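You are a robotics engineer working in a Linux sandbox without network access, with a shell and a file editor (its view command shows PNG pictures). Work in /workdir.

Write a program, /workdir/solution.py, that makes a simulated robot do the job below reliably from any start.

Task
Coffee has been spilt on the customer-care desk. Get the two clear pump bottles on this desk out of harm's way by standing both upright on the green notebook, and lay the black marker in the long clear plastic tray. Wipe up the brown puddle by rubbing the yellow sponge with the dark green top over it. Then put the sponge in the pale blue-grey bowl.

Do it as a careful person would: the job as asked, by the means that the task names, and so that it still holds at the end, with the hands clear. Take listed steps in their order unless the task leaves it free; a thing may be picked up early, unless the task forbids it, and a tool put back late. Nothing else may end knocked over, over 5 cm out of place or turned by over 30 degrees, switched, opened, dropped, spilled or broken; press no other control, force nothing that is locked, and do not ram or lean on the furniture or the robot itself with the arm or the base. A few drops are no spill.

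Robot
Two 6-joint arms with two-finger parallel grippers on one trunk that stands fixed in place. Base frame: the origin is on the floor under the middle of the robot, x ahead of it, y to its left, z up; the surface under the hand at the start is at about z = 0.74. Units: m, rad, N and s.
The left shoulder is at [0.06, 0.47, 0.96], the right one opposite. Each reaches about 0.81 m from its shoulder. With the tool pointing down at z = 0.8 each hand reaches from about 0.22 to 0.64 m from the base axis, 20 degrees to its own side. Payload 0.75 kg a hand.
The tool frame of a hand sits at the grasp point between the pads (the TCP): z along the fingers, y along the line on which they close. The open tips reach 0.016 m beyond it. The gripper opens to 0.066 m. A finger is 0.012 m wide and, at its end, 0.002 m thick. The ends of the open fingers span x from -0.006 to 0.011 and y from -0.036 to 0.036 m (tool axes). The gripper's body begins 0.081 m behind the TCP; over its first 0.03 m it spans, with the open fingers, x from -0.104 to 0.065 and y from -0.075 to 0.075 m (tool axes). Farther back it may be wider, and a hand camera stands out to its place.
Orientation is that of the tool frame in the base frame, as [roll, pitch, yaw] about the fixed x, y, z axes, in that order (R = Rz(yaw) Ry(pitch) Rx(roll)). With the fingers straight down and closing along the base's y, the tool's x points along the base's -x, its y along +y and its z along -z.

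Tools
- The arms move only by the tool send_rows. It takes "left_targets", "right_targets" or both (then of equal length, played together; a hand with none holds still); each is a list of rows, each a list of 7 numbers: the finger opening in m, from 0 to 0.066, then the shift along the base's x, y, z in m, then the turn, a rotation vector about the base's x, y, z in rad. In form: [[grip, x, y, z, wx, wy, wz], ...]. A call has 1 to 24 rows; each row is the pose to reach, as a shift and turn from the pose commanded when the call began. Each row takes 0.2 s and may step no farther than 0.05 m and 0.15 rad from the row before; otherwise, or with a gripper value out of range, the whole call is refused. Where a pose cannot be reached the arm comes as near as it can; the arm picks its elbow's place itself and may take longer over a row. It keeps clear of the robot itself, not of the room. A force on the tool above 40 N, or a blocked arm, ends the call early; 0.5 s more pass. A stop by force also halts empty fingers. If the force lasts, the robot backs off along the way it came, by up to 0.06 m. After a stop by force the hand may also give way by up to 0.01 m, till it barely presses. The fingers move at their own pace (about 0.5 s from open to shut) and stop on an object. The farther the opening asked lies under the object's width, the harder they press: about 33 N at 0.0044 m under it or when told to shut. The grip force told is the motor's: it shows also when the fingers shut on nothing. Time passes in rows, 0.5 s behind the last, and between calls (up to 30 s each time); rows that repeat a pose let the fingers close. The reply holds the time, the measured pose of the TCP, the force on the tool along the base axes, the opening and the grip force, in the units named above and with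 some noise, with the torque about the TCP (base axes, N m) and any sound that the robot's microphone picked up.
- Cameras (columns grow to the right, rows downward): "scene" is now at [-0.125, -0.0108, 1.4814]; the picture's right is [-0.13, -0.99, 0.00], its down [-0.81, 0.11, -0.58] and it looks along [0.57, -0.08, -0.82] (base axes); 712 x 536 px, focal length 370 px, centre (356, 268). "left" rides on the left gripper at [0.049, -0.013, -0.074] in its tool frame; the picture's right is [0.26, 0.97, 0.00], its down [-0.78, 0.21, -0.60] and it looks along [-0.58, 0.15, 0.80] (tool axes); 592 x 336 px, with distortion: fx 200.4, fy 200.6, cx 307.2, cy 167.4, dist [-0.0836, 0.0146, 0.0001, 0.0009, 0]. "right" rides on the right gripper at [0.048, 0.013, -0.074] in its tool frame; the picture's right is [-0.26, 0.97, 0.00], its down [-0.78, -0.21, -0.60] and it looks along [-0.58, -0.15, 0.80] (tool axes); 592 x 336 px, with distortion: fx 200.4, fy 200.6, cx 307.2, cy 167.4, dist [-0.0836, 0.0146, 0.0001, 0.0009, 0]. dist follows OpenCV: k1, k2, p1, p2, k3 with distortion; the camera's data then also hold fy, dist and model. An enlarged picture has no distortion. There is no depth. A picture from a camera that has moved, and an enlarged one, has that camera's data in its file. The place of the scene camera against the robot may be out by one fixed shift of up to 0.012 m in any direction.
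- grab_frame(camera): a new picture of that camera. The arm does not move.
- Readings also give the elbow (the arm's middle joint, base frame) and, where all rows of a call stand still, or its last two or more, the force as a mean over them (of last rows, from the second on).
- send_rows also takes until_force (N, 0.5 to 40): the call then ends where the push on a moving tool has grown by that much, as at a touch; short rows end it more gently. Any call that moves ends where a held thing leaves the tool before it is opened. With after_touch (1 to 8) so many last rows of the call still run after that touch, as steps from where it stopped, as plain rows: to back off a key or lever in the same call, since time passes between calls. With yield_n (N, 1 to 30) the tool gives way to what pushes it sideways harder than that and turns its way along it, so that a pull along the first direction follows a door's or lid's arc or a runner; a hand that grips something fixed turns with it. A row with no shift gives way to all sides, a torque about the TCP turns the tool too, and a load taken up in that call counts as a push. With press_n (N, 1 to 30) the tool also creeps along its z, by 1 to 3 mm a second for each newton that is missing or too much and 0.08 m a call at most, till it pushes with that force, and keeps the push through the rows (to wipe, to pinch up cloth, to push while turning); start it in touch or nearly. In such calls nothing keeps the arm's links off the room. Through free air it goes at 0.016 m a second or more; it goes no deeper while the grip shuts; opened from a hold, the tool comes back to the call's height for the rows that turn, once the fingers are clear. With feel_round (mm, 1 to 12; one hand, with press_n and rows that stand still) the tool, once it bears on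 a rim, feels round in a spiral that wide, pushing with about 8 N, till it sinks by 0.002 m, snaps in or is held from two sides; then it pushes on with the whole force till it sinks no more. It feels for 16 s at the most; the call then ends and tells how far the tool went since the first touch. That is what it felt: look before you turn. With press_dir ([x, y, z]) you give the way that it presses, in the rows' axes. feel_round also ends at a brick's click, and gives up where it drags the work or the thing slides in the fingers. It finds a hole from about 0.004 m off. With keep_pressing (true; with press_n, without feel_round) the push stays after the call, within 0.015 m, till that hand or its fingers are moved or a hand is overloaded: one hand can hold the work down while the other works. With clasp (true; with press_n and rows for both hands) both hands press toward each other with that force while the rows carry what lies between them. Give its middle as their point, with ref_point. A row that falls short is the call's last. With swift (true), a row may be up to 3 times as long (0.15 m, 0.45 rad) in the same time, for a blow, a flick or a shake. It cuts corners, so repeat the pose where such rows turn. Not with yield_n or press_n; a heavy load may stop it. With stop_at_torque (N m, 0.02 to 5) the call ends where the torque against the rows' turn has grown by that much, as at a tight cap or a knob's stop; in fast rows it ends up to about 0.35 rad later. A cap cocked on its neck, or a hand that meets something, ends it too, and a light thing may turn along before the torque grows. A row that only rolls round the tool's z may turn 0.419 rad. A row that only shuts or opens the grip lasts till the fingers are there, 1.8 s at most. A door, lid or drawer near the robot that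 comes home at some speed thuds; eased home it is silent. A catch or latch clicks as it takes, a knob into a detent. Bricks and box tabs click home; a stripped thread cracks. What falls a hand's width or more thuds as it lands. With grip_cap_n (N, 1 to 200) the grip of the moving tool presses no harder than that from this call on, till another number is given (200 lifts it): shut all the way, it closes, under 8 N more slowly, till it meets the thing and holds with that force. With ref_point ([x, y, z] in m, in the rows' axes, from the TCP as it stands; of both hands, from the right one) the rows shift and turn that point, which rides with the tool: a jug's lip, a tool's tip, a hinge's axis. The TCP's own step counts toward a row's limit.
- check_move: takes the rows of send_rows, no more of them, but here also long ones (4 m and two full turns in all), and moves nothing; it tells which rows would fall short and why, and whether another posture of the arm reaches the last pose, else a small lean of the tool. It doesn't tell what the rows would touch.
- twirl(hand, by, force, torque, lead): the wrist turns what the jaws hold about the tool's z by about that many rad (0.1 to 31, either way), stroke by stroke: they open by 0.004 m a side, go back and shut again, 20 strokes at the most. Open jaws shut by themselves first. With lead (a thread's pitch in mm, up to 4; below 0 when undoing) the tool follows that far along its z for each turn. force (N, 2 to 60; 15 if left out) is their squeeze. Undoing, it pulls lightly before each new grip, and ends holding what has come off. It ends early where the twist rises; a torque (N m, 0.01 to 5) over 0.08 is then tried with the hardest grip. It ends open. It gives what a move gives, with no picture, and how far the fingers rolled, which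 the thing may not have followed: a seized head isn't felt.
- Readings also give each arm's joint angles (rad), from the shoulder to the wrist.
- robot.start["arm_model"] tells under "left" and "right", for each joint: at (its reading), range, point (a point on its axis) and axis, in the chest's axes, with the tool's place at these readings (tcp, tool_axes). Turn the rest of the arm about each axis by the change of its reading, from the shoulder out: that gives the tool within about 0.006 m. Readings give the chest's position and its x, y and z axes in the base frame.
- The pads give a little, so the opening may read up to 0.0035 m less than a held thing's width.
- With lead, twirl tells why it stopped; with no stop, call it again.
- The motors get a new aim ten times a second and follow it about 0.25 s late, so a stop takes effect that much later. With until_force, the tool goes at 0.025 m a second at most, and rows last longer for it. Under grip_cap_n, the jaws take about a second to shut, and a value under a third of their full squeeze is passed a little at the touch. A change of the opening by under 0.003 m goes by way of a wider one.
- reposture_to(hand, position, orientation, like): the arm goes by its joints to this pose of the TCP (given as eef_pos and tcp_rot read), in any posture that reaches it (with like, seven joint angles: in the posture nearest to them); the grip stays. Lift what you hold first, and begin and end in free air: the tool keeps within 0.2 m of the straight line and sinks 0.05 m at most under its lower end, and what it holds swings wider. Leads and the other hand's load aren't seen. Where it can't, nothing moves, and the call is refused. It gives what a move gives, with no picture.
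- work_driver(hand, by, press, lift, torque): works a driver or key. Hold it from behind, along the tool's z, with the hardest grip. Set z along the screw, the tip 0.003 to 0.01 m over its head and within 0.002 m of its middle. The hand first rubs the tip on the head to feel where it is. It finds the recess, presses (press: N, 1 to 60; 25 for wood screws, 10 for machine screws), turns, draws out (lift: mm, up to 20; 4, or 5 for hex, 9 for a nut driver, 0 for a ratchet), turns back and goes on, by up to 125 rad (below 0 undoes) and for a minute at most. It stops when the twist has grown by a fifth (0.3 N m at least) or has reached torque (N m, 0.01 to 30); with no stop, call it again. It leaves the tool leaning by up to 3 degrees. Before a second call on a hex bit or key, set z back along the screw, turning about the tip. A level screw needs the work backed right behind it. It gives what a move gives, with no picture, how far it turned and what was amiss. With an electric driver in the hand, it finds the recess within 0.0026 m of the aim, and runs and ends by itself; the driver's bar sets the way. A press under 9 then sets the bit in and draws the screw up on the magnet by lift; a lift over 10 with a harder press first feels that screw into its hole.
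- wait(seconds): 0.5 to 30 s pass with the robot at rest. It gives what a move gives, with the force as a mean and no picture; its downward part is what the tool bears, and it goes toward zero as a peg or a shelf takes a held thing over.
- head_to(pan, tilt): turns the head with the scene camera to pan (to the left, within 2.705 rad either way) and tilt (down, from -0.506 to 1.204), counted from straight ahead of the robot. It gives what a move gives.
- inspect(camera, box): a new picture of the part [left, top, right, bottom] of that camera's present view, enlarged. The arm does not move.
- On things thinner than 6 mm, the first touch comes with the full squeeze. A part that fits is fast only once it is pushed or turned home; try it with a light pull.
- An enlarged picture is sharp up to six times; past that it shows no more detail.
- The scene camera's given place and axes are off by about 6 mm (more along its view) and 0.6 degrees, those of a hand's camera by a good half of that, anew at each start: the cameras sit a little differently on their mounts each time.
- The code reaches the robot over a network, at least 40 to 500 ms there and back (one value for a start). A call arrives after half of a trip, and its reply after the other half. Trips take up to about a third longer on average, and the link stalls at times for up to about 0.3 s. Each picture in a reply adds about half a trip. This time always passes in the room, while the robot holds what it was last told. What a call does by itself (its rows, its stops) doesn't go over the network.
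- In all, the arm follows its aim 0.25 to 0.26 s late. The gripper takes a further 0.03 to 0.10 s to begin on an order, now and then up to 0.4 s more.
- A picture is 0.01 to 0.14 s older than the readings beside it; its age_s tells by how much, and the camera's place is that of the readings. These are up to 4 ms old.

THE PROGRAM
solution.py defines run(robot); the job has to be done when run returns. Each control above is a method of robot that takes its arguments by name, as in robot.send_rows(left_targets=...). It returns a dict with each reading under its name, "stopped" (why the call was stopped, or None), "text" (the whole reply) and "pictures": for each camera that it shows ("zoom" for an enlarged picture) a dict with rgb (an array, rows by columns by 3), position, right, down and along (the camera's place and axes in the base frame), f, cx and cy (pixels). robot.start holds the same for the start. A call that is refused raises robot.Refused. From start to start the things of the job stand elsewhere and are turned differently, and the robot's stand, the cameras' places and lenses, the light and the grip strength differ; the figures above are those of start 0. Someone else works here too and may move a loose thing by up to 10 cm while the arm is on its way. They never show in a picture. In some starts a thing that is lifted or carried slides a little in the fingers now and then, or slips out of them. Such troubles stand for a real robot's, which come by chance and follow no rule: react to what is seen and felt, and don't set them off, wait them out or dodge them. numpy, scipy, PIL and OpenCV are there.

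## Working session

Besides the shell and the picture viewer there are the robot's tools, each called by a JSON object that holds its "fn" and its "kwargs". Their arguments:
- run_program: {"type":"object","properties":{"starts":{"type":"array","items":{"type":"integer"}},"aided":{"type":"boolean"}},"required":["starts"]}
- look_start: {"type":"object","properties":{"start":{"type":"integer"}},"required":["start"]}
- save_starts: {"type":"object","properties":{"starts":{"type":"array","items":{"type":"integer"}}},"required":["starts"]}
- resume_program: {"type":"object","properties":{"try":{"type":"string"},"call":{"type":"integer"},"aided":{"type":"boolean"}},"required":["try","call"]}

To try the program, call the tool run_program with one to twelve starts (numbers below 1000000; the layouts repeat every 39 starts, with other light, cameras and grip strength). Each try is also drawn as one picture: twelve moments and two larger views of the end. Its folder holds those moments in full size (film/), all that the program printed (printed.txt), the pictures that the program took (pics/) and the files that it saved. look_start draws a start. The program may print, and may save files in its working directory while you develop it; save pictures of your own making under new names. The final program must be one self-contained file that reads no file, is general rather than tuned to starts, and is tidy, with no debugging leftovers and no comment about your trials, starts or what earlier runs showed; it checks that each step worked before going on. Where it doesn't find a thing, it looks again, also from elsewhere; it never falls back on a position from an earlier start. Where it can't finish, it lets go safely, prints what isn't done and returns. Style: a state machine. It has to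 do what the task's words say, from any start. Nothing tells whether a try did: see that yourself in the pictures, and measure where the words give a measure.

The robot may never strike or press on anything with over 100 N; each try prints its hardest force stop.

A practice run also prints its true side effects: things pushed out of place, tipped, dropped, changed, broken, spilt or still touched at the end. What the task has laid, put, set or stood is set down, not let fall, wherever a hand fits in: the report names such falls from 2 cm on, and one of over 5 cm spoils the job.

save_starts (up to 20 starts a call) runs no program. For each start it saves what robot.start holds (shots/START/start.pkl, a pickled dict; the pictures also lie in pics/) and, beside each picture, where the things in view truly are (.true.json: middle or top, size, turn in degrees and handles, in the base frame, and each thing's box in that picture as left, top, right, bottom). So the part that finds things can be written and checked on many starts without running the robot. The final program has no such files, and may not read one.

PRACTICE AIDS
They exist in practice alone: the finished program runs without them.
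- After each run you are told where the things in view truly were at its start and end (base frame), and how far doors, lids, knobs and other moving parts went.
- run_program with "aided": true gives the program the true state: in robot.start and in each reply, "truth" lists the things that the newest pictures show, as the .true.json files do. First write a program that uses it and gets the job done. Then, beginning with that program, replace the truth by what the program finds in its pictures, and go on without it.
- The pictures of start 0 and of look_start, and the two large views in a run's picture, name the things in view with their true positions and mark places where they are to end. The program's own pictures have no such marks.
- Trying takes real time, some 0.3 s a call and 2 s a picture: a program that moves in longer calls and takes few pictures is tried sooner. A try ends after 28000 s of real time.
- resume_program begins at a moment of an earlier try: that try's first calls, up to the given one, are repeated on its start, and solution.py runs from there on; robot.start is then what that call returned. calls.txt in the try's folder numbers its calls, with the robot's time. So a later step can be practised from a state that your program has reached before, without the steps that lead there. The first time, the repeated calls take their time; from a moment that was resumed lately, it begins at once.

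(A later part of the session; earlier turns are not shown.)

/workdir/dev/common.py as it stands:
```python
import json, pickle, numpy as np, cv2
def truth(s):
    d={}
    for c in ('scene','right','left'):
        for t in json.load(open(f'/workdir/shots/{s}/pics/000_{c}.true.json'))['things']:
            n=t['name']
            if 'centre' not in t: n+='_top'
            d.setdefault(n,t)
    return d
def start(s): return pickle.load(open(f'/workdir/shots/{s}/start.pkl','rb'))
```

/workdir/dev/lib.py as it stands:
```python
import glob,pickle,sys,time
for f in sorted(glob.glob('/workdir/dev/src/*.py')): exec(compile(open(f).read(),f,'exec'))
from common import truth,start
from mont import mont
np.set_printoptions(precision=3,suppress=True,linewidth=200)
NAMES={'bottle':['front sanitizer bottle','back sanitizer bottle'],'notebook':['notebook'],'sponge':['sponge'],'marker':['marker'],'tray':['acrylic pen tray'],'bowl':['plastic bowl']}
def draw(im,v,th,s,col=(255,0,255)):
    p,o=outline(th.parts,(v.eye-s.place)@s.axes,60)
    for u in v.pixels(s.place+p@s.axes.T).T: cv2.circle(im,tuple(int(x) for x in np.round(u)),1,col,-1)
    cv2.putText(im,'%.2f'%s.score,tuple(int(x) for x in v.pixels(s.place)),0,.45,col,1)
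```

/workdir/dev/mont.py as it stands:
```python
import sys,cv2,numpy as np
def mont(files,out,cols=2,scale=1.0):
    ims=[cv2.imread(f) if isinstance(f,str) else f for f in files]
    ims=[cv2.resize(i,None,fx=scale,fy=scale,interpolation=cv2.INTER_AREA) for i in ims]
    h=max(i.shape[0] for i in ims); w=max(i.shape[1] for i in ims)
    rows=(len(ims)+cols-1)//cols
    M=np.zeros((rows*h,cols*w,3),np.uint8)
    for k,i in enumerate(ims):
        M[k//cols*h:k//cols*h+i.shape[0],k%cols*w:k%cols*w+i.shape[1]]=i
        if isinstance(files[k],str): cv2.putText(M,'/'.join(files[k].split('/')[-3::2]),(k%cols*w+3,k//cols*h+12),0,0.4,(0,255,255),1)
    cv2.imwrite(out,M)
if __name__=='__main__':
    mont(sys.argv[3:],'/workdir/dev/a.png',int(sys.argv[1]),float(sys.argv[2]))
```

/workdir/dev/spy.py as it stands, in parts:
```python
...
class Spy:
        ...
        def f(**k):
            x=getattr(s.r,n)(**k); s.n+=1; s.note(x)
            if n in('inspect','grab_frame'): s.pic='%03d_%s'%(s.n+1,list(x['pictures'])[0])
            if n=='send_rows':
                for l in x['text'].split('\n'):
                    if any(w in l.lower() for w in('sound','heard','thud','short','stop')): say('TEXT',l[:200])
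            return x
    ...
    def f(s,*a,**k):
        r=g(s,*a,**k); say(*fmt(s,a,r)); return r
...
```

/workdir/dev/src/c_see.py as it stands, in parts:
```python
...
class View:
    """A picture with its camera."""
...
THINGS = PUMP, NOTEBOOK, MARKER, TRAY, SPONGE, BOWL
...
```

{"fn": "run_program", "kwargs": {"starts": [1], "aided": true}}

```text
start 1: the program ran to its end; ended at 939 s after 462 calls; force stops 0; side effects: bowl was pushed out of place; picture: runs/011_start1/film.png
truly, at the start (base frame, m): front sanitizer bottle middle [0.581, 0.067, 0.835], turned 168.0 degrees; notebook middle [0.374, 0.173, 0.746], turned 132.0 degrees; back sanitizer bottle middle [0.634, -0.092, 0.831], turned 42.0 degrees; marker middle [0.53, -0.233, 0.749], turned -180.0 degrees; acrylic pen tray top [0.452, -0.33, 0.743], turned 180.0 degrees; sponge middle [0.37, -0.01, 0.756]; plastic bowl middle [0.384, -0.177, 0.768], turned 39.0 degrees; front sanitizer bottle pump middle [0.585, 0.069, 0.95], slid to -0.0 (shut 0.0, open 0.013); acrylic pen tray middle [0.452, -0.33, 0.764], turned 180.0 degrees; back sanitizer bottle pump middle [0.637, -0.089, 0.942], slid to -0.0 (shut 0.0, open 0.013); marker cap middle [0.529, -0.281, 0.75], turned -180.0 degrees; extension card middle [0.61, 0.26, 0.74], turned -94.0 degrees; control key middle [0.641, -0.334, 0.754], slid to 0.0 (shut 0.0, open 0.003); shift key middle [0.659, -0.324, 0.755], slid to 0.0 (shut 0.0, open 0.003); caps key middle [0.666, -0.306, 0.756], slid to 0.0 (shut 0.0, open 0.003)
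truly, at the end (base frame, m): front sanitizer bottle middle [0.412, 0.205, 0.848], turned 169.0 degrees; notebook middle [0.374, 0.173, 0.746], turned 132.0 degrees; back sanitizer bottle middle [0.33, 0.176, 0.844], turned 77.0 degrees; marker middle [0.466, -0.336, 0.753], turned 92.0 degrees; acrylic pen tray top [0.453, -0.334, 0.743], turned -179.0 degrees; sponge middle [0.456, -0.038, 0.762]; plastic bowl middle [0.462, -0.04, 0.768], turned 18.0 degrees; front sanitizer bottle pump middle [0.415, 0.207, 0.963], slid to -0.0 (shut 0.0, open 0.013); back sanitizer bottle pump middle [0.33, 0.18, 0.955], slid to -0.0 (shut 0.0, open 0.013); marker cap middle [0.418, -0.337, 0.754], turned 92.0 degrees; acrylic pen tray middle [0.453, -0.334, 0.764], turned -179.0 degrees
truly, parts that move: front sanitizer bottle pump slides from 0 (shut) to 13 (open) mm: -0 at the start, -0 to -0 on the way, -0 at the end; back sanitizer bottle pump slides from 0 (shut) to 13 (open) mm: -0 at the start, -0 to -0 on the way, -0 at the end; control key slides from 0 (shut) to 3 (open) mm: 0 at the start, 0 to 0 on the way, 0 at the end; shift key slides from 0 (shut) to 3 (open) mm: 0 at the start, 0 to 0 on the way, 0 at the end; caps key slides from 0 (shut) to 3 (open) mm: 0 at the start, 0 to 0 on the way, 0 at the end; escape key slides from 0 (shut) to 3 (open) mm: 0 at the start, 0 to 0 on the way, 0 at the end; tick key slides from 0 (shut) to 3 (open) mm: 0 at the start, 0 to 0 on the way, 0 at the end; one key slides from 0 (shut) to 3 (open) mm: 0 at the start, 0 to 0 on the way, 0 at the end
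Setback in carry_bottle: the notebook does not stay under the bottle
Not done: wiping up the puddle; putting the sponge in the bowl
```

```bash
cd /workdir/runs/011_start1; wc out.txt; head -150 out.txt | cut -c1-150 | sed 's/  */ /g'
```

```text
  534  8544 45429 out.txt
0 STATE begin t=0 cpu 0
3 go l [0.33 0.52 1.08] p90 s0 n2 err [-0.2 -0.4 2.3] F [0.5, -1.4, -1.9] gap 0.0661
6 go r [ 0.33 -0.52 1.08] p90 s0 n2 err [0.2 0.3 0.4] F [-5.3, 0.2, -6.3] gap 0.0661
8 STATE survey t=14 cpu 1
9 see 010_zoom bottle 0.88* 0.83* 0.65 0.62 [ 0.6291 -0.1078 0.91 ] h-6 tilt0.0 [-0.0049 -0.0158 0.005 ]
10 see 011_zoom bottle 0.83* 0.51 0.50 0.46 [0.5881 0.0529 0.91 ] h1 tilt0.0 [ 0.0071 -0.0141 -0.003 ]
11 see 012_zoom bottle 0.87* [ 0.6297 -0.1077 0.91 ] h-6 tilt0.0 [-0.0043 -0.0157 0.005 ]
12 see 013_zoom bottle 0.84* [0.5883 0.0531 0.91 ] h4 tilt0.0 [ 0.0073 -0.0139 -0.003 ]
13 see 014_zoom notebook 0.22 0.22 0.22 0.20 [0.4427 0.0179 0.752 ] h180 tilt0.0 [ 0.0687 -0.1551 0.006 ]
14 see 015_zoom notebook 0.93* 0.43 0.34 0.21 [0.3731 0.164 0.752 ] h42 tilt0.0 [-0.0009 -0.009 0.006 ]
15 see 016_zoom notebook 0.92* [0.3732 0.164 0.752 ] h42 tilt0.0 [-0.0008 -0.009 0.006 ]
16 see 017_zoom marker 0.65 0.60* 0.58 0.50 [ 0.6535 -0.3105 0.749 ] h-123 tilt0.0 [ 0.1235 -0.0775 0. ]
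17 see 018_zoom marker 0.47 0.46 0.44 [0.2657 0.2343 0.749 ] h91 tilt0.0 [-0.2643 0.4673 0. ]
18 see 019_zoom marker 0.64* [ 0.5223 -0.2541 0.749 ] h85 tilt0.0 [-0.0077 -0.0211 0. ]
19 see 020_zoom tray 0.90* 0.59 0.56 0.51 [ 0.4492 -0.3476 0.788 ] h179 tilt0.0 [-0.0028 -0.0176 0.024 ]
20 see 021_zoom tray 0.38 0.36 0.33 0.25 [0.7272 0.34 0.788 ] h85 tilt0.0 [0.2752 0.67 0.024 ]
21 see 022_zoom tray 0.96* [ 0.4492 -0.3474 0.788 ] h-1 tilt0.0 [-0.0028 -0.0174 0.024 ]
22 see 023_zoom sponge 0.86* 0.48 0.33 [ 0.3688 -0.0225 0.772 ] h-179 tilt0.0 [-0.0012 -0.0125 0.016 ]
23 see 024_zoom sponge 0.82* 0.51 0.48 0.47 [ 0.3689 -0.0238 0.772 ] h-1 tilt0.0 [-0.0011 -0.0138 0.016 ]
24 see 025_zoom sponge 0.68* [ 0.3685 -0.0202 0.772 ] h179 tilt0.0 [-0.0015 -0.0102 0.016 ]
25 see 026_zoom bowl 0.60* 0.40 0.30 0.30 [ 0.3831 -0.1917 0.796 ] h-20 tilt0.0 [-0.0009 -0.0147 0.028 ]
26 see 027_zoom bowl 0.42 0.30 0.28 0.27 [0.7512 0.3924 0.796 ] h25 tilt0.0 [0.3672 0.5694 0.028 ]
27 see 028_zoom bowl 0.55* [ 0.3828 -0.1919 0.796 ] h-23 tilt0.0 [-0.0012 -0.0149 0.028 ]
29 puddle 030_zoom (1005, array([ 0.4848, -0.0465, 0.74 ]))
29 STATE fetch_bottle t=14 cpu 21
30 go l [0.5286 0.1002 0.934 ] p30 s0 n1 err [-0.6 0.6 -2.1] F [0.4, -0.9, -1.2] gap 0.0661
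31 go l [0.5404 0.0909 0.914 ] p30 s0 n1 err [-0.8 0. -0.3] F [2.3, -2.2, 0.2] gap 0.0661
32 see 033_left bottle 0.90* 0.60 [0.5835 0.0621 0.9115] h-50 tilt3.0 [ 0.0025 -0.0049 -0.0015]
32 shift [-0.003 0.0092 0. ] mounts {'left': (0.63, array([ 0.0033, -0.006 , -0.0006])), 'right': (0.6, array([ 0.0002, -0.0015, 0.0004]))}
33 go l [0.563 0.0781 0.9155] p30 s0 n1 err [-1. 0.3 0.4] F [5.1, -2.9, -0.6] gap 0.0661
34 see 035_left bottle 0.92* [0.5825 0.064 0.9115] h-33 tilt4.6 [ 0.0015 -0.003 -0.0015]
35 go l [0.5817 0.0646 0.9155] p30 s0 n1 err [-1.2 1.3 -2. ] F [6.2, -4.4, -1.7] gap 0.0661
36 go l [0.5817 0.0646 0.9155] p30 s0 n1 err [-1.8 1.6 -2.9] F [-6.2, 4.7, -3.4] gap 0.0661
37 go l [0.5817 0.0646 0.9155] p30 s0 n1 err [ 1.9 -1.4 3.1] F [8.0, -5.7, 0.9] gap 0.0661
38 go l [0.5817 0.0646 0.9155] p30 s0 n1 err [-0.5 0.7 -2.7] F [-5.7, 5.0, -2.0] gap 0.0661
39 see 040_left bottle 0.92* [0.5821 0.0644 0.9119] h-28 tilt4.5 [ 0.0011 -0.0026 -0.0011]
40 go l [0.5813 0.065 0.9159] p30 s0 n1 err [0.1 0.2 0.5] F [10.6, -8.0, 0.2] gap 0.0661
41 see 042_left bottle 0.92* [0.5822 0.0647 0.9119] h-25 tilt4.2 [ 0.0012 -0.0023 -0.0011]
42 jaws 0.0 gap 0.031 33.0
42 STATE carry_bottle t=70 cpu 23
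43 go l [0.5811 0.0653 0.9454] p30 s0 n1 err [ 0.5 -0.1 -2.1] F [9.7, -8.4, -4.5] gap 0.031
44 see 045_left bottle 0.85* [0.5837 0.0647 0.9388] h-27 tilt4.1 [ 0.0017 -0.0023 -0.0012]
44 sag 0.0001 0.031
45 see 046_zoom notebook 0.92* 0.41 0.34 0.21 [0.3704 0.173 0.752 ] h42 tilt0.0 [-0.0036 0. 0.006 ]
46 go l [0.5524 0.0885 0.9455] p30 s0 n1 err [-1.4 0.2 -2.7] F [-1.1, 0.5, -4.7] gap 0.031
47 see 048_left bottle 0.84* [0.5531 0.0881 0.9384] h-24 tilt4.0 [ 0.0021 -0.0029 -0.0016]
47 sag 0.0000 0.031
48 go l [0.5231 0.1118 0.9454] p30 s0 n1 err [-0.8 -0.3 -2.6] F [-6.2, 4.0, -7.1] gap 0.031
49 see 050_left bottle 0.84* [0.5243 0.1106 0.9386] h-21 tilt4.4 [ 0.0013 -0.0024 -0.0014]
49 sag 0.0000 0.031
50 go l [0.4939 0.1351 0.9454] p30 s0 n1 err [-0.4 1.9 -1.3] F [-4.5, 3.9, -4.7] gap 0.031
51 see 052_left bottle 0.71* [0.4848 0.1397 0.9414] h-33 tilt1.0 [-0.0092 0.0007 0.0004]
51 sag 0.0000 0.031
52 go l [0.4647 0.1584 0.9454] p30 s0 n1 err [0.7 0.1 0.8] F [-4.8, 1.5, -3.4] gap 0.031
53 see 054_left bottle 0.83* [0.4674 0.1582 0.9419] h-18 tilt4.3 [ 0.0014 -0.0028 -0.0011]
53 sag 0.0000 0.031
54 go l [0.4354 0.1817 0.9454] p30 s0 n1 err [-0.6 0.4 -0.7] F [-5.5, 2.4, -7.3] gap 0.031
55 see 056_left bottle 0.83* [0.4374 0.1813 0.9407] h-27 tilt4.2 [ 0.0024 -0.0027 -0.0003]
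55 sag 0.0000 0.031
56 go l [0.4062 0.205 0.9454] p30 s0 n1 err [2. 0.3 0.4] F [2.1, -0.8, -3.9] gap 0.031
57 see 058_left bottle 0.84* [0.41 0.2045 0.9416] h-16 tilt4.2 [ 0.001 -0.0025 -0.0014]
57 sag 0.0000 0.031
58 see 059_zoom notebook 0.83* 0.43 0.39 0.09 [0.37 0.173 0.752] h42 tilt0.0 [-0.004 -0. 0.006]
58 STATE stand_bottle t=92 cpu 24
59 go l [0.4082 0.2053 0.9354] p30 s0 n1 err [-0.8 -0.6 -2.7] F [-4.3, 3.3, -5.7] gap 0.031
60 go l [0.4082 0.2053 0.9304] p30 s0 n1 err [ 0.7 -0.7 -0.9] F [-1.2, -0.3, -8.0] gap 0.031
61 go l [0.4082 0.2053 0.9254] p30 s0 n1 err [ 1.5 -1.2 3.9] F [-3.9, 4.0, -4.2] gap 0.031
62 go l [0.4097 0.2041 0.9293] p29 s0 n1 err [ 0.3 -1.3 1.6] F [-1.6, -1.3, -1.9] gap 0.031
62 lower True [0.41 0.2028 0.9309]
63 go l [0.41 0.2028 0.9309] p29 s0 n1 err [0.9 0.5 0.1] F [-1.1, 3.2, -5.5] gap 0.031
64 jaws 0.066 gap 0.0661 0.0
65 go l [0.3551 0.2453 0.9698] p29 s0 n1 err [-0.8 0.1 1.1] F [-2.6, -0.7, -4.1] gap 0.0661
65 STATE survey t=107 cpu 24
66 go l [0.33 0.52 1.08] p90 s0 n1 err [1. 0.8 2.6] F [-3.0, 1.3, -2.2] gap 0.0661
67 see 068_zoom bottle 0.84* 0.44 [0.428 0.2092 0.91 ] h18 tilt0.0 [ 0.016 0.0042 -0.016 ]
68 see 069_zoom bottle 0.86* 0.50 0.46 0.43 [ 0.6267 -0.0985 0.91 ] h-6 tilt0.0 [-0.0073 -0.0065 0.005 ]
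69 see 070_zoom notebook 0.85* 0.42 0.36 0.08 [0.3701 0.173 0.752 ] h42 tilt0.0 [-0.0039 0. 0.006 ]
70 see 071_zoom marker 0.64* 0.54 0.37 [ 0.5191 -0.2449 0.749 ] h85 tilt0.0 [-0.0109 -0.0119 0. ]
71 see 072_zoom tray 0.96* 0.55 0.53 0.42 [ 0.4462 -0.3382 0.788 ] h180 tilt0.0 [-0.0058 -0.0082 0.024 ]
72 see 073_zoom sponge 0.68* 0.51 [ 0.3653 -0.0154 0.772 ] h-1 tilt0.0 [-0.0047 -0.0054 0.016 ]
73 see 074_zoom bowl 0.54* 0.28 0.25 0.21 [ 0.3798 -0.1828 0.796 ] h-23 tilt0.0 [-0.0042 -0.0058 0.028 ]
73 STATE fetch_bottle t=112 cpu 26
74 go r [ 0.5631 -0.1402 0.934 ] p30 s0 n1 err [-1.6 0.7 0.9] F [-4.4, -2.0, -2.3] gap 0.0661
75 go r [ 0.5757 -0.132 0.914 ] p30 s0 n1 err [-0.3 0.1 -1.5] F [-4.4, -3.0, -0.9] gap 0.0661
76 see 077_right bottle 0.95* [ 0.6307 -0.0884 0.9066] h27 tilt2.0 [-0.0033 0.0036 0.0016]
76 shift [-0.0033 0.0199 0. ] mounts {'left': (0.63, array([ 0.0033, -0.006 , -0.0006])), 'right': (0.6, array([ 0.0002, -0.0015, 0.0004]))}
77 go r [ 0.6091 -0.1028 0.9106] p30 s0 n1 err [ 0. -1.4 -0.4] F [-3.0, -2.7, 0.5] gap 0.0661
78 see 079_right bottle 0.92* [ 0.6313 -0.0885 0.9061] h13 tilt3.5 [-0.0027 0.0035 0.0011]
79 go r [ 0.6305 -0.0891 0.9101] p30 s0 n1 err [ 2.4 0.1 -0.4] F [13.2, 9.1, -0.4] gap 0.0661
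80 go r [ 0.6305 -0.0891 0.9101] p30 s0 n1 err [ 1.3 -0.1 -0.3] F [14.1, 10.4, -0.2] gap 0.0661
81 see 082_right bottle 0.88* [ 0.6299 -0.0884 0.9061] h18 tilt3.5 [-0.0041 0.0036 0.0011]
82 jaws 0.0 gap 0.0313 33.0
82 STATE carry_bottle t=135 cpu 27
83 go r [ 0.6304 -0.0881 0.9388] p30 s0 n1 err [-1.7 0.8 -4.6] F [14.5, 9.9, -2.8] gap 0.0313
84 see 085_right bottle 0.83* [ 0.631 -0.0877 0.9304] h27 tilt2.9 [-0.002 0.0043 0.0014]
84 sag 0.0001 0.0313
85 see 086_zoom notebook 0.85* 0.42 0.36 0.07 [0.3697 0.1838 0.752 ] h42 tilt0.0 [-0.0043 0.0108 0.006 ]
86 go r [ 0.5983 -0.0623 0.9389] p30 s0 n1 err [-3.4 -1.4 -7.6] F [-2.1, -3.1, -6.4] gap 0.0313
87 see 088_right bottle 0.84* [ 0.597 -0.064 0.9284] h30 tilt2.8 [-0.002 0.004 0.0014]
87 sag 0.0000 0.0313
88 go r [ 0.5679 -0.0374 0.9388] p30 s0 n1 err [-0.4 -0.8 -4.6] F [9.8, 8.8, -3.9] gap 0.0313
89 see 090_right bottle 0.87* [ 0.5685 -0.0386 0.9314] h47 tilt2.5 [-0.0035 0.0044 0.0014]
89 sag 0.0000 0.0313
90 go r [ 0.5375 -0.0124 0.9388] p30 s0 n1 err [-1.5 -0.2 -2.7] F [-1.6, -0.4, -4.1] gap 0.0313
91 see 092_right bottle 0.88* [ 0.5364 -0.0138 0.9334] h49 tilt2.2 [-0.0046 0.0032 0.0024]
91 sag 0.0000 0.0313
92 go r [0.507 0.0126 0.9388] p30 s0 n1 err [-0.5 -0.6 -1.8] F [2.3, 2.3, -3.7] gap 0.0313
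93 see 094_right bottle 0.83* [0.5064 0.0098 0.9354] h51 tilt2.3 [-0.0046 0.0018 0.0024]
93 sag 0.0000 0.0313
94 go r [0.4766 0.0375 0.9388] p30 s0 n1 err [-0.1 -0.9 -1.8] F [-2.2, -0.7, -4.7] gap 0.0313
95 see 096_right bottle 0.82* [0.4773 0.0352 0.9343] h27 tilt2.1 [-0.0037 0.0032 0.0023]
95 sag 0.0000 0.0313
96 go r [0.4462 0.0625 0.9388] p30 s0 n1 err [-0.6 -0.6 -6.1] F [1.0, 1.6, -5.5] gap 0.0313
97 see 098_right bottle 0.87* [0.4468 0.0608 0.9299] h42 tilt3.0 [-0.0042 0.0028 0.0019]
97 sag 0.0000 0.0313
98 go r [0.4158 0.0874 0.9388] p30 s0 n1 err [-0.9 -0.5 -3.2] F [-4.9, -7.7, -7.8] gap 0.0313
99 see 100_right bottle 0.89* [0.4175 0.0873 0.9329] h48 tilt2.7 [-0.0025 0.0043 0.0019]
99 sag 0.0000 0.0313
100 go r [0.3854 0.1124 0.9388] p30 s0 n1 err [-0.6 -0.7 -1.1] F [-0.2, 0.3, -4.6] gap 0.0313
101 see 102_right bottle 0.89* [0.387 0.1122 0.935 ] h55 tilt2.6 [-0.003 0.0042 0.002 ]
101 sag 0.0000 0.0313
102 go r [0.355 0.1374 0.9388] p30 s0 n1 err [-0.3 0.4 -1.2] F [0.6, 3.0, -4.8] gap 0.0313
103 see 104_right bottle 0.81* [0.3569 0.1388 0.9349] h47 tilt2.7 [-0.0031 0.0048 0.0019]
103 sag 0.0000 0.0313
104 go r [0.3245 0.1623 0.9388] p30 s0 n1 err [ 0.2 -1.1 -0.6] F [-1.8, -8.6, -7.7] gap 0.0313
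105 see 106_right bottle 0.85* [0.3268 0.1612 0.9352] h56 tilt2.9 [-0.0042 0.0042 0.0022]
105 sag 0.0000 0.0313
106 see 107_zoom notebook 0.33 0.21 0.18 0.05 [0.3264 0.1862 0.752 ] h132 tilt0.0 [-0.0476 0.0132 0.006 ]
106 ORACLE
107 go r [0.3268 0.1562 0.9388] p30 s0 n1 err [-0.1 -0. -1.3] F [0.7, 1.9, -7.0] gap 0.0313
108 see 109_right bottle 0.83* [0.3292 0.157 0.9343] h54 tilt2.8 [-0.0038 0.004 0.0023]
108 sag 0.0000 0.0313
109 go r [0.329 0.1513 0.9388] p30 s0 n1 err [ 0.5 -0.8 -1.7] F [4.9, 11.6, -5.2] gap 0.0313
110 see 111_right bottle 0.81* [0.3322 0.1509 0.9344] h60 tilt2.9 [-0.0038 0.0039 0.0024]
110 sag 0.0000 0.0313
111 see 112_zoom notebook 0.68* 0.28 0.21 0.07 [0.3698 0.1838 0.752 ] h42 tilt0.0 [-0.0042 0.0108 0.006 ]
112 go r [0.3271 0.1564 0.9388] p30 s0 n1 err [ 1. -0.7 1. ] F [-2.8, -7.9, -6.2] gap 0.0313
113 see 114_right bottle 0.75* [0.3377 0.1684 0.9449] h50 tilt1.0 [0.0037 0.0164 0.0099]
113 sag 0.0000 0.0313
114 go r [0.3246 0.1623 0.9388] p30 s0 n1 err [-0.1 1.2 -2.1] F [-4.0, -7.4, -7.1] gap 0.0313
115 see 116_right bottle 0.82* [0.3268 0.1642 0.9337] h56 tilt2.8 [-0.0032 0.0042 0.0017]
115 sag 0.0000 0.0313
116 see 117_zoom notebook 0.31 0.25 0.21 0.20 [0.3265 0.1861 0.752 ] h132 tilt0.0 [-0.0475 0.0131 0.006 ]
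117 go r [0.3243 0.1697 0.9388] p30 s0 n1 err [-1.4 0.1 -0.6] F [-7.0, -13.5, -7.4] gap 0.0313
118 see 119_right bottle 0.83* [0.325 0.1698 0.9354] h62 tilt3.2 [-0.004 0.0038 0.0024]
118 sag 0.0000 0.0313
119 go r [0.3241 0.176 0.9388] p30 s0 n1 err [ 0.9 0.1 -2.1] F [1.9, 0.3, -4.8] gap 0.0313
120 see 121_right bottle 0.81* [0.327 0.1762 0.9335] h67 tilt3.1 [-0.004 0.0032 0.0015]
120 sag 0.0000 0.0313
120 SETBACK Setback('the notebook does not stay under the bottle')
```

```bash
cd /workdir/runs/011_start1; ls -l --time-style=full-iso pics/*.png | awk '{print $7,$9}' | cut -c1-8,19- | awk 'NR%12==1' | tr '\n' ';'; ls pics/*.png | wc -l; tail -n +151 out.txt | grep -v 'see.*bottle\| sag' | cut -c1-150 | sed 's/  */ /g; s/ F \[.*\] gap/ g/' | awk '$1<262' 
```

```text
00:00:00 pics/000_left.png;00:00:00 pics/018_zoom.png;00:00:00 pics/033_zoom.png;00:00:00 pics/066_left.png;00:00:00 pics/097_right.png;00:00:00 pics/127_right.png;00:00:00 pics/159_zoom.png;00:00:00 pics/202_zoom.png;00:00:00 pics/240_zoom.png;00:00:00 pics/295_zoom.png;00:00:00 pics/350_zoom.png;00:00:00 pics/387_zoom.png;00:00:00 pics/430_zoom.png;00:00:00 pics/470_zoom.png;00:00:00 pics/499_zoom.png;176
120 STATE recover t=186 cpu 29
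121 go r [0.325 0.1761 0.9317] p30 s0 n1 err [-1.4 0.4 0.9] g 0.0313
122 go r [0.325 0.1761 0.9267] p30 s0 n1 err [ 1.6 -0.6 1.7] g 0.0313
123 go r [0.325 0.1761 0.9217] p30 s0 n1 err [ 0.1 -0.7 1.6] g 0.0313
124 go r [0.325 0.1761 0.9167] p30 s0 n1 err [-0.2 0.4 6.5] g 0.0313
125 go r [0.3248 0.1765 0.9232] p29 s0 n1 err [0.4 0.2 0.6] g 0.0313
125 lower True [0.3252 0.1767 0.9238]
126 go r [0.3252 0.1767 0.9238] p29 s0 n1 err [-0.5 0.1 0.2] g 0.0313
127 jaws 0.066 gap 0.0661 0.1
128 go r [0.3019 0.1203 0.9586] p29 s0 n1 err [1.2 0.8 9.5] g 0.0661
128 STATE survey t=204 cpu 29
129 go r [ 0.33 -0.52 1.08] p90 s0 n1 err [ 0.4 -0.7 3.6] g 0.0661
132 see 133_zoom notebook 0.83* 0.32 0.23 [0.3699 0.1837 0.752 ] h42 tilt0.0 [-0.0041 0.0107 0.006 ]
133 see 134_zoom marker 0.64* 0.55 0.37 [ 0.5188 -0.234 0.749 ] h85 tilt0.0 [-0.0112 -0.001 0. ]
134 see 135_zoom tray 0.96* 0.57 0.38 [ 0.4458 -0.3274 0.788 ] h180 tilt0.0 [-0.0062 0.0026 0.024 ]
135 see 136_zoom sponge 0.68* 0.54 [ 0.3649 -0.0047 0.772 ] h179 tilt0.0 [-0.0051 0.0053 0.016 ]
136 see 137_zoom bowl 0.54* 0.29 0.25 0.20 [ 0.3794 -0.1719 0.796 ] h-22 tilt0.0 [-0.0046 0.0051 0.028 ]
136 STATE fetch_marker t=209 cpu 31
137 go r [ 0.517 -0.2539 0.85 ] p90 s60 n1 err [ 2.9 -0.2 3.7] g 0.04
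138 see 139_right marker 0.81* 0.27 [ 0.5323 -0.242 0.75 ] h-92 tilt0.5 [ 0.0023 -0.009 0.001 ]
139 go r [ 0.5323 -0.242 0.815 ] p90 s62 n1 err [-0.2 1.8 0.3] g 0.04
140 see 141_right marker 0.61* [ 0.5311 -0.2526 0.7496] h-92 tilt0.6 [ 0.0011 -0.0196 0.0006]
141 go r [ 0.5311 -0.2526 0.79 ] p90 s63 n1 err [2.1 0.9 5.2] g 0.04
142 go r [ 0.5311 -0.2526 0.79 ] p90 s63 n1 err [0.6 1.3 3.3] g 0.04
143 see 144_right marker 0.81* [ 0.5317 -0.2407 0.7492] h-92 tilt0.0 [ 0.0017 -0.0077 0.0002]
144 see 145_zoom marker 0.58* 0.38 [ 0.5187 -0.2339 0.749 ] h86 tilt0.0 [-0.0113 -0.0009 0. ]
144 shift [0.0097 0.0132 0. ] mounts {'left': (0.63, array([ 0.0033, -0.006 , -0.0006])), 'right': (0.6, array([ 0.0002, -0.0015, 0.0004]))}
145 go r [ 0.5317 -0.2407 0.7622] p90 s62 n1 err [-0.4 0.7 -0.6] g 0.04
146 go r [ 0.5317 -0.2407 0.7572] p90 s62 n1 err [-0.8 0.5 -0.7] g 0.04
147 go r [ 0.5317 -0.2407 0.7522] p90 s62 n1 err [1.3 1.7 3.8] g 0.0394
148 go r [ 0.533 -0.239 0.756] p90 s62 n1 err [0.1 0.4 0.5] g 0.04
148 lower True [ 0.5331 -0.2386 0.7565]
149 go r [ 0.5331 -0.2386 0.758 ] p89 s62 n1 err [0.9 0.9 0.6] g 0.04
150 jaws 0.0 gap 0.0157 33.1
150 STATE lay_marker t=241 cpu 32
151 go r [ 0.5338 -0.2375 0.7781] p89 s61 n1 err [ 0.4 1.9 -1.6] g 0.0157
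152 see 153_zoom tray 0.95* 0.55 0.43 [ 0.4588 -0.3342 0.788 ] h179 tilt0.0 [ 0.0068 -0.0042 0.024 ]
153 go r [ 0.4588 -0.3342 0.8236] p89 s-19 n3 err [0.4 0.5 1.6] g 0.0157
154 go r [ 0.4588 -0.3342 0.8236] p89 s-19 n1 err [-0.4 -0.1 -0.8] g 0.0157
155 see 156_zoom tray 0.58* 0.39 0.28 0.15 [ 0.4586 -0.3342 0.788 ] h179 tilt0.0 [ 0.0066 -0.0042 0.024 ]
156 go r [ 0.4586 -0.3342 0.7886] p89 s-19 n1 err [ 2.4 1.5 -0.2] g 0.0157
157 go r [ 0.4586 -0.3342 0.7836] p89 s-19 n1 err [2.2 0.5 1.2] g 0.0157
158 go r [ 0.4586 -0.3342 0.7786] p89 s-19 n1 err [ 0.9 0.7 -1.6] g 0.0157
159 go r [ 0.4586 -0.3342 0.7746] p89 s-19 n1 err [0.4 0.8 0.2] g 0.0157
160 go r [ 0.459 -0.3334 0.7748] p89 s-20 n1 err [0.1 0. 0.1] g 0.0157
160 lower False [ 0.4591 -0.3334 0.7749]
161 jaws 0.021199999999999997 gap 0.0197 0.1
162 jaws 0.0 gap 0.0 26.0
163 go r [ 0.4614 -0.3323 0.7843] p88 s-20 n1 err [0.7 0.5 2.6] g 0.0
164 jaws 0.021199999999999997 gap 0.0209 0.1
165 go r [ 0.4625 -0.3316 0.7869] p88 s-20 n1 err [1.5 0. 0. ] g 0.0209
166 jaws 0.021199999999999997 gap 0.0209 0.0
167 go r [ 0.4605 -0.3318 0.8568] p87 s-20 n1 err [-0.9 0. 0.1] g 0.0209
167 STATE survey t=278 cpu 34
168 go r [ 0.33 -0.52 1.08] p90 s0 n1 err [-0.5 -1.1 0.6] g 0.0655
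170 see 171_zoom notebook 0.83* 0.29 0.29 0.23 [0.3828 0.1771 0.752 ] h42 tilt0.0 [0.0088 0.0041 0.006 ]
171 see 172_zoom marker 0.91* 0.38 0.13 [ 0.4677 -0.3417 0.749 ] h-179 tilt0.0 [ 0.0017 -0.0057 -0.004 ]
172 see 173_zoom tray 0.96* 0.50 [ 0.4592 -0.3381 0.788 ] h-180 tilt0.0 [ 0.0062 -0.0041 0.024 ]
173 see 174_zoom sponge 0.69* 0.54 [ 0.378 -0.0114 0.772 ] h-1 tilt0.0 [ 0.008 -0.0014 0.016 ]
174 see 175_zoom bowl 0.54* 0.29 0.22 0.21 [ 0.3924 -0.1787 0.796 ] h-22 tilt0.0 [ 0.0084 -0.0017 0.028 ]
174 STATE fetch_sponge t=282 cpu 36
175 go r [ 0.368 -0.0112 0.86 ] p70 s-57 n1 err [-1.8 -0.6 -1.4] g 0.0655
176 see 177_right sponge 0.66* [ 0.3666 -0.0049 0.7799] h-2 tilt0.6 [-0.0034 0.0051 0.0239]
177 go r [ 0.3666 -0.0049 0.8249] p70 s-59 n1 err [-0.8 1.3 -1. ] g 0.0655
178 see 179_right sponge 0.84* [ 0.3669 -0.0049 0.7776] h-2 tilt1.1 [-0.0031 0.0051 0.0216]
179 go r [ 0.3669 -0.0049 0.8036] p70 s-59 n1 err [-1.5 2.4 1.7] g 0.0655
180 go r [ 0.3669 -0.0049 0.8036] p70 s-59 n1 err [-0. 0.9 0.7] g 0.0655
181 see 182_right sponge 0.90* [ 0.367 -0.0051 0.7763] h178 tilt0.8 [-0.003 0.0049 0.0203]
182 go r [ 0.367 -0.0051 0.8023] p70 s-59 n1 err [-0.1 1.1 1.8] g 0.0655
183 go r [ 0.367 -0.0051 0.8023] p70 s-59 n1 err [-0.3 0.5 0.1] g 0.0655
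184 see 185_right sponge 0.92* [ 0.3668 -0.0054 0.7762] h-2 tilt0.7 [-0.0032 0.0046 0.0202]
185 see 186_zoom sponge 0.50* [ 0.3628 -0.0218 0.772 ] h90 tilt0.0 [-0.0072 -0.0118 0.016 ]
185 shift [0.0137 0.0296 0. ] mounts {'left': (0.63, array([ 0.0033, -0.006 , -0.0006])), 'right': (0.65, array([ 0.0001, -0.0016, 0.0001]))}
186 go r [ 0.3668 -0.0054 0.7712] p70 s-59 n1 err [ 0.2 -1.5 1.4] g 0.0658
187 jaws 0.0 gap 0.0351 6.7
187 STATE wipe t=312 cpu 37
188 go r [ 0.3682 -0.0062 0.7976] p70 s-58 n1 err [-0.4 -0.3 0.2] g 0.0252
189 go r [ 0.4985 -0.017 0.7976] p70 s-1 n1 err [-0.5 0.8 0.3] g 0.018
190 go r [ 0.4985 -0.017 0.7776] p70 s-1 n1 err [0.6 4.8 7.2] g 0.018
191 go r [ 0.4985 -0.017 0.7726] p70 s-1 n1 err [-1.6 5. 8. ] g 0.0177
192 go r [ 0.4985 -0.017 0.7676] p70 s-1 n1 err [ 0.6 6.8 11.3] g 0.0177
193 go r [ 0.4991 -0.0102 0.7789] p69 s-1 n1 err [-1. 2.4 0.8] g 0.0177
193 lower True [ 0.4981 -0.0078 0.7797]
196 go r [ 0.4985 -0.017 0.7747] p70 s-1 n11 err [-0.9 5.1 4.5] g 0.0171
199 go r [ 0.4985 -0.017 0.7747] p70 s-1 n11 err [1.9 0.5 5.9] g 0.0171
199 STATE stow_sponge t=354 cpu 37
200 go r [ 0.5004 -0.0165 0.8056] p69 s-1 n1 err [-1. -0.4 0.5] g 0.0174
201 see 202_zoom bowl 0.56* 0.23 0.21 0.21 [ 0.3965 -0.1623 0.796 ] h-23 tilt0.0 [0.0125 0.0147 0.028 ]
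202 go r [ 0.3965 -0.1623 0.8476] p70 s3 n3 err [-1.1 -1.9 -2.6] g 0.0174
203 see 204_zoom bowl 0.49* 0.33 0.27 0.24 [ 0.3916 -0.1604 0.796 ] h-22 tilt0.0 [0.0076 0.0166 0.028 ]
204 stains 205_zoom 249
204 STATE wipe t=362 cpu 37
205 go r [ 0.3954 -0.1642 0.845 ] p70 s3 n1 err [0.3 0.7 0.3] g 0.0174
206 go r [ 0.4985 -0.017 0.7976] p70 s-1 n3 err [-2.1 -1.3 0.4] g 0.0174
207 go r [ 0.4985 -0.017 0.7776] p70 s-1 n1 err [-0.2 5.8 4.9] g 0.0171
208 go r [ 0.4985 -0.017 0.7726] p70 s-1 n1 err [-2. 6.9 7.8] g 0.0171
209 go r [ 0.4965 -0.0101 0.7804] p69 s-1 n1 err [0.8 1.9 3. ] g 0.0171
209 lower True [ 0.4973 -0.0082 0.7834]
212 go r [ 0.4985 -0.017 0.7784] p70 s-1 n11 err [0.3 4.7 5.4] g 0.0171
215 go r [ 0.4985 -0.017 0.7784] p70 s-1 n11 err [2.8 0.5 5.1] g 0.0171
215 STATE stow_sponge t=404 cpu 38
216 go r [ 0.5013 -0.0165 0.8085] p69 s-1 n1 err [-0.2 1.2 -1.4] g 0.0174
217 see 218_zoom bowl 0.56* 0.20 0.20 0.20 [ 0.3964 -0.1623 0.796 ] h-22 tilt0.0 [0.0124 0.0147 0.028 ]
218 go r [ 0.3964 -0.1623 0.8476] p70 s3 n3 err [-0.6 -1.3 -1.4] g 0.0174
219 see 220_zoom bowl 0.49* 0.30 0.27 0.25 [ 0.3913 -0.1604 0.796 ] h-22 tilt0.0 [0.0073 0.0166 0.028 ]
220 stains 221_zoom 249
220 STATE wipe t=412 cpu 38
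221 go r [ 0.3958 -0.1636 0.8462] p70 s3 n1 err [0. 0.2 0.4] g 0.0174
222 go r [ 0.4985 -0.017 0.7976] p70 s-1 n3 err [-3. -1.2 -3.4] g 0.0174
223 go r [ 0.4985 -0.017 0.7776] p70 s-1 n1 err [2.1 5. 6.8] g 0.0171
224 go r [ 0.4985 -0.017 0.7726] p70 s-1 n1 err [-1.2 6.3 6.1] g 0.0171
225 go r [ 0.4985 -0.017 0.7676] p70 s-1 n1 err [-2.8 5.9 6.7] g 0.0168
226 go r [ 0.4985 -0.017 0.7626] p70 s-1 n1 err [-0.1 8.1 11.5] g 0.0168
227 go r [ 0.4984 -0.0089 0.7741] p69 s-1 n1 err [0.4 3.2 3.4] g 0.0168
227 lower True [ 0.4988 -0.0057 0.7775]
230 go r [ 0.4985 -0.017 0.7725] p70 s-1 n11 err [-2.4 4.3 5.6] g 0.0168
233 go r [ 0.4985 -0.017 0.7725] p70 s-1 n11 err [5. 1.7 7.7] g 0.0168
233 STATE stow_sponge t=459 cpu 38
234 go r [ 0.5035 -0.0153 0.8052] p69 s-1 n1 err [ 1. -0.4 2.8] g 0.0171
235 see 236_zoom bowl 0.55* 0.22 0.20 0.20 [ 0.3964 -0.1622 0.796 ] h-22 tilt0.0 [0.0124 0.0148 0.028 ]
236 go r [ 0.3964 -0.1622 0.8476] p70 s3 n3 err [0.8 0.6 1.8] g 0.0171
237 see 238_zoom bowl 0.51* 0.37 0.26 0.25 [ 0.3917 -0.1605 0.796 ] h-23 tilt0.0 [0.0077 0.0165 0.028 ]
238 go r [ 0.3917 -0.1605 0.7876] p70 s3 n1 err [0.1 1.1 0.5] g 0.0168
239 go r [ 0.3917 -0.1605 0.7826] p70 s3 n1 err [0.2 1.8 1.5] g 0.0168
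240 go r [ 0.3917 -0.1605 0.7776] p70 s3 n1 err [2.1 3.5 2.8] g 0.0168
241 go r [ 0.3917 -0.1605 0.7726] p70 s3 n1 err [1.8 3.2 5.3] g 0.0168
242 go r [ 0.3935 -0.1573 0.7779] p69 s2 n1 err [0.2 1. 0.4] g 0.0168
242 lower True [ 0.3937 -0.1563 0.7783]
243 go r [ 0.3937 -0.1563 0.7783] p69 s3 n1 err [1. 1. 1.3] g 0.0168
244 jaws 0.066 gap 0.0658 0.0
245 go r [ 0.3747 -0.1757 0.8545] p68 s3 n1 err [-2. 0.2 -0.1] g 0.0661
245 STATE survey t=488 cpu 39
246 go r [ 0.33 -0.52 1.08] p90 s0 n1 err [-1.9 2.5 2.8] g 0.0661
248 see 249_zoom notebook 0.83* 0.30 0.30 [0.3869 0.1933 0.752 ] h42 tilt0.0 [0.0129 0.0203 0.006 ]
249 see 250_zoom marker 0.91* 0.36 0.26 0.23 [ 0.4716 -0.3253 0.749 ] h-179 tilt0.0 [ 0.0056 0.0107 -0.004 ]
250 see 251_zoom tray 0.96* 0.45 0.42 [ 0.463 -0.3217 0.788 ] h-180 tilt0.0 [0.01 0.0123 0.024 ]
251 see 252_zoom sponge 0.79* 0.26* [ 0.4288 -0.1642 0.772 ] h45 tilt0.0 [0.0168 0.0128 0.01 ]
252 see 253_zoom bowl 0.55* 0.28 0.23 0.22 [ 0.4175 -0.1635 0.796 ] h-19 tilt0.0 [0.0125 0.0145 0.028 ]
253 stains 254_zoom 217
253 STATE fetch_sponge t=492 cpu 41
254 go r [ 0.4217 -0.1713 0.86 ] p60 s6 n1 err [ 2.8 -1.6 -1. ] g 0.0661
255 see 256_right sponge 0.43* 0.09 [ 0.4081 -0.1759 0.7847] h46 tilt0.6 [-0.0039 0.0011 0.0227]
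256 go r [ 0.4081 -0.1759 0.8297] p60 s6 n1 err [-0.7 0.2 -2.1] g 0.0661
257 go r [ 0.4081 -0.1759 0.8297] p60 s6 n1 err [2.5 0. 1.6] g 0.0661
258 go r [ 0.4081 -0.1759 0.8297] p60 s6 n1 err [-2.2 0.9 -0.2] g 0.0661
259 go r [ 0.4081 -0.1759 0.8297] p60 s6 n1 err [2. 1.9 2.5] g 0.0661
260 see 261_right sponge 0.50* [ 0.4079 -0.1755 0.7825] h46 tilt0.5 [-0.0041 0.0015 0.0205]
261 go r [ 0.4079 -0.1755 0.8085] p60 s6 n1 err [-1.3 -2. -1.2] g 0.0661
```

View /workdir/runs/011_start1/film.png

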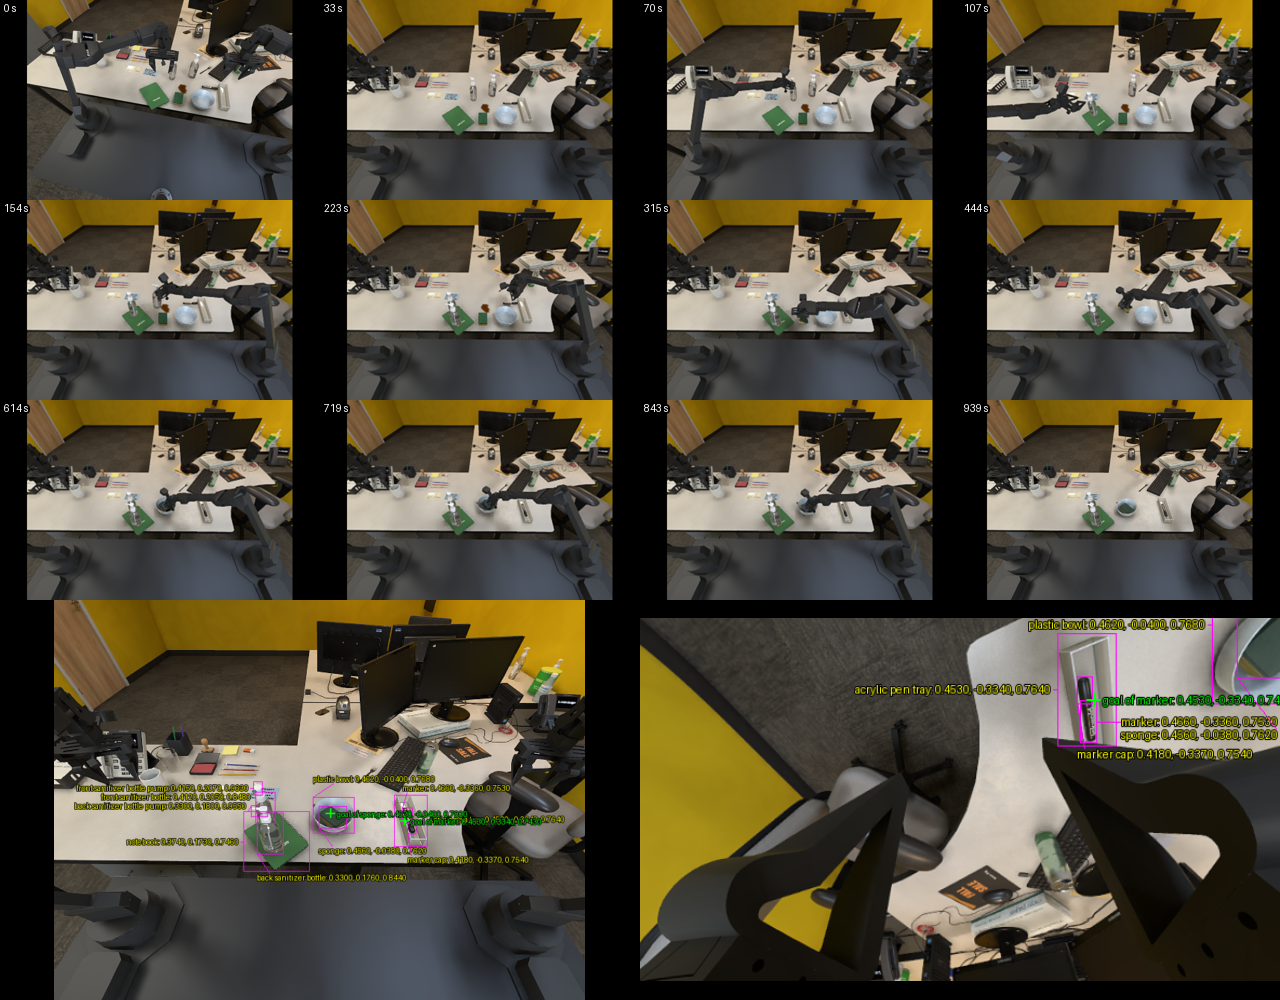

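```bash
cd /workdir/dev; ls ../runs/011_start1/pics/*.png | xargs -n1 basename | sed -n '3,8p;28,36p' | tr '\n' ' '; cat >> lib.py <<'EOF'
import json,os
TH={t.name:t for t in THINGS}
def rundir(r): return sorted(glob.glob(f'/workdir/runs/{r}*'))[0]
def pics(r):
    """pictures in call order, keyed by call number"""
    d=rundir(r); F=sorted((f for f in glob.glob(d+'/pics/*.png') if not os.path.basename(f).startswith('000')),key=lambda f:int(os.path.basename(f).split('_')[0]))
    C=[int(l.split()[0]) for l in open(d+'/calls.txt') if 'inspect' in l or 'grab_frame' in l]
    assert len(F)==len(C),(len(F),len(C)); return dict(zip(C,F))
def load(f):
    p=json.load(open(f[:-4]+'.json')); p['rgb']=cv2.imread(f)[...,::-1].copy(); return p
def log(r):
    P=pics(r); L=pickle.load(open(rundir(r)+'/log.pkl','rb'))
    for l in L: l['n']=int(l['pic'].split('_')[0])-1; l['file']=P[l['n']]
    return L
def view(l):
    v=View(load(l['file']))
    if 'eye' in l: v.eye=l['eye']
    else: v.eye=v.eye+l['shift']
    return v
EOF
cat > pv.py <<'EOF'
from lib import *
P=pics(sys.argv[1]); ims=[]
for n in sys.argv[4:]:
    im=cv2.imread(P[int(n)]); cv2.putText(im,n,(5,25),0,.9,(0,255,255),2); ims.append(im)
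mont(ims,'a.png',int(sys.argv[2]),float(sys.argv[3]))
EOF
python pv.py 011 3 .65 106 130 184 201 204 253
```

```text
000_scene.png 001_left.png 005_right.png 010_scene.png 011_zoom.png 012_zoom.png 040_left.png 043_left.png 049_left.png 051_left.png 055_left.png 056_zoom.png 059_left.png 061_left.png 064_left.png 
```

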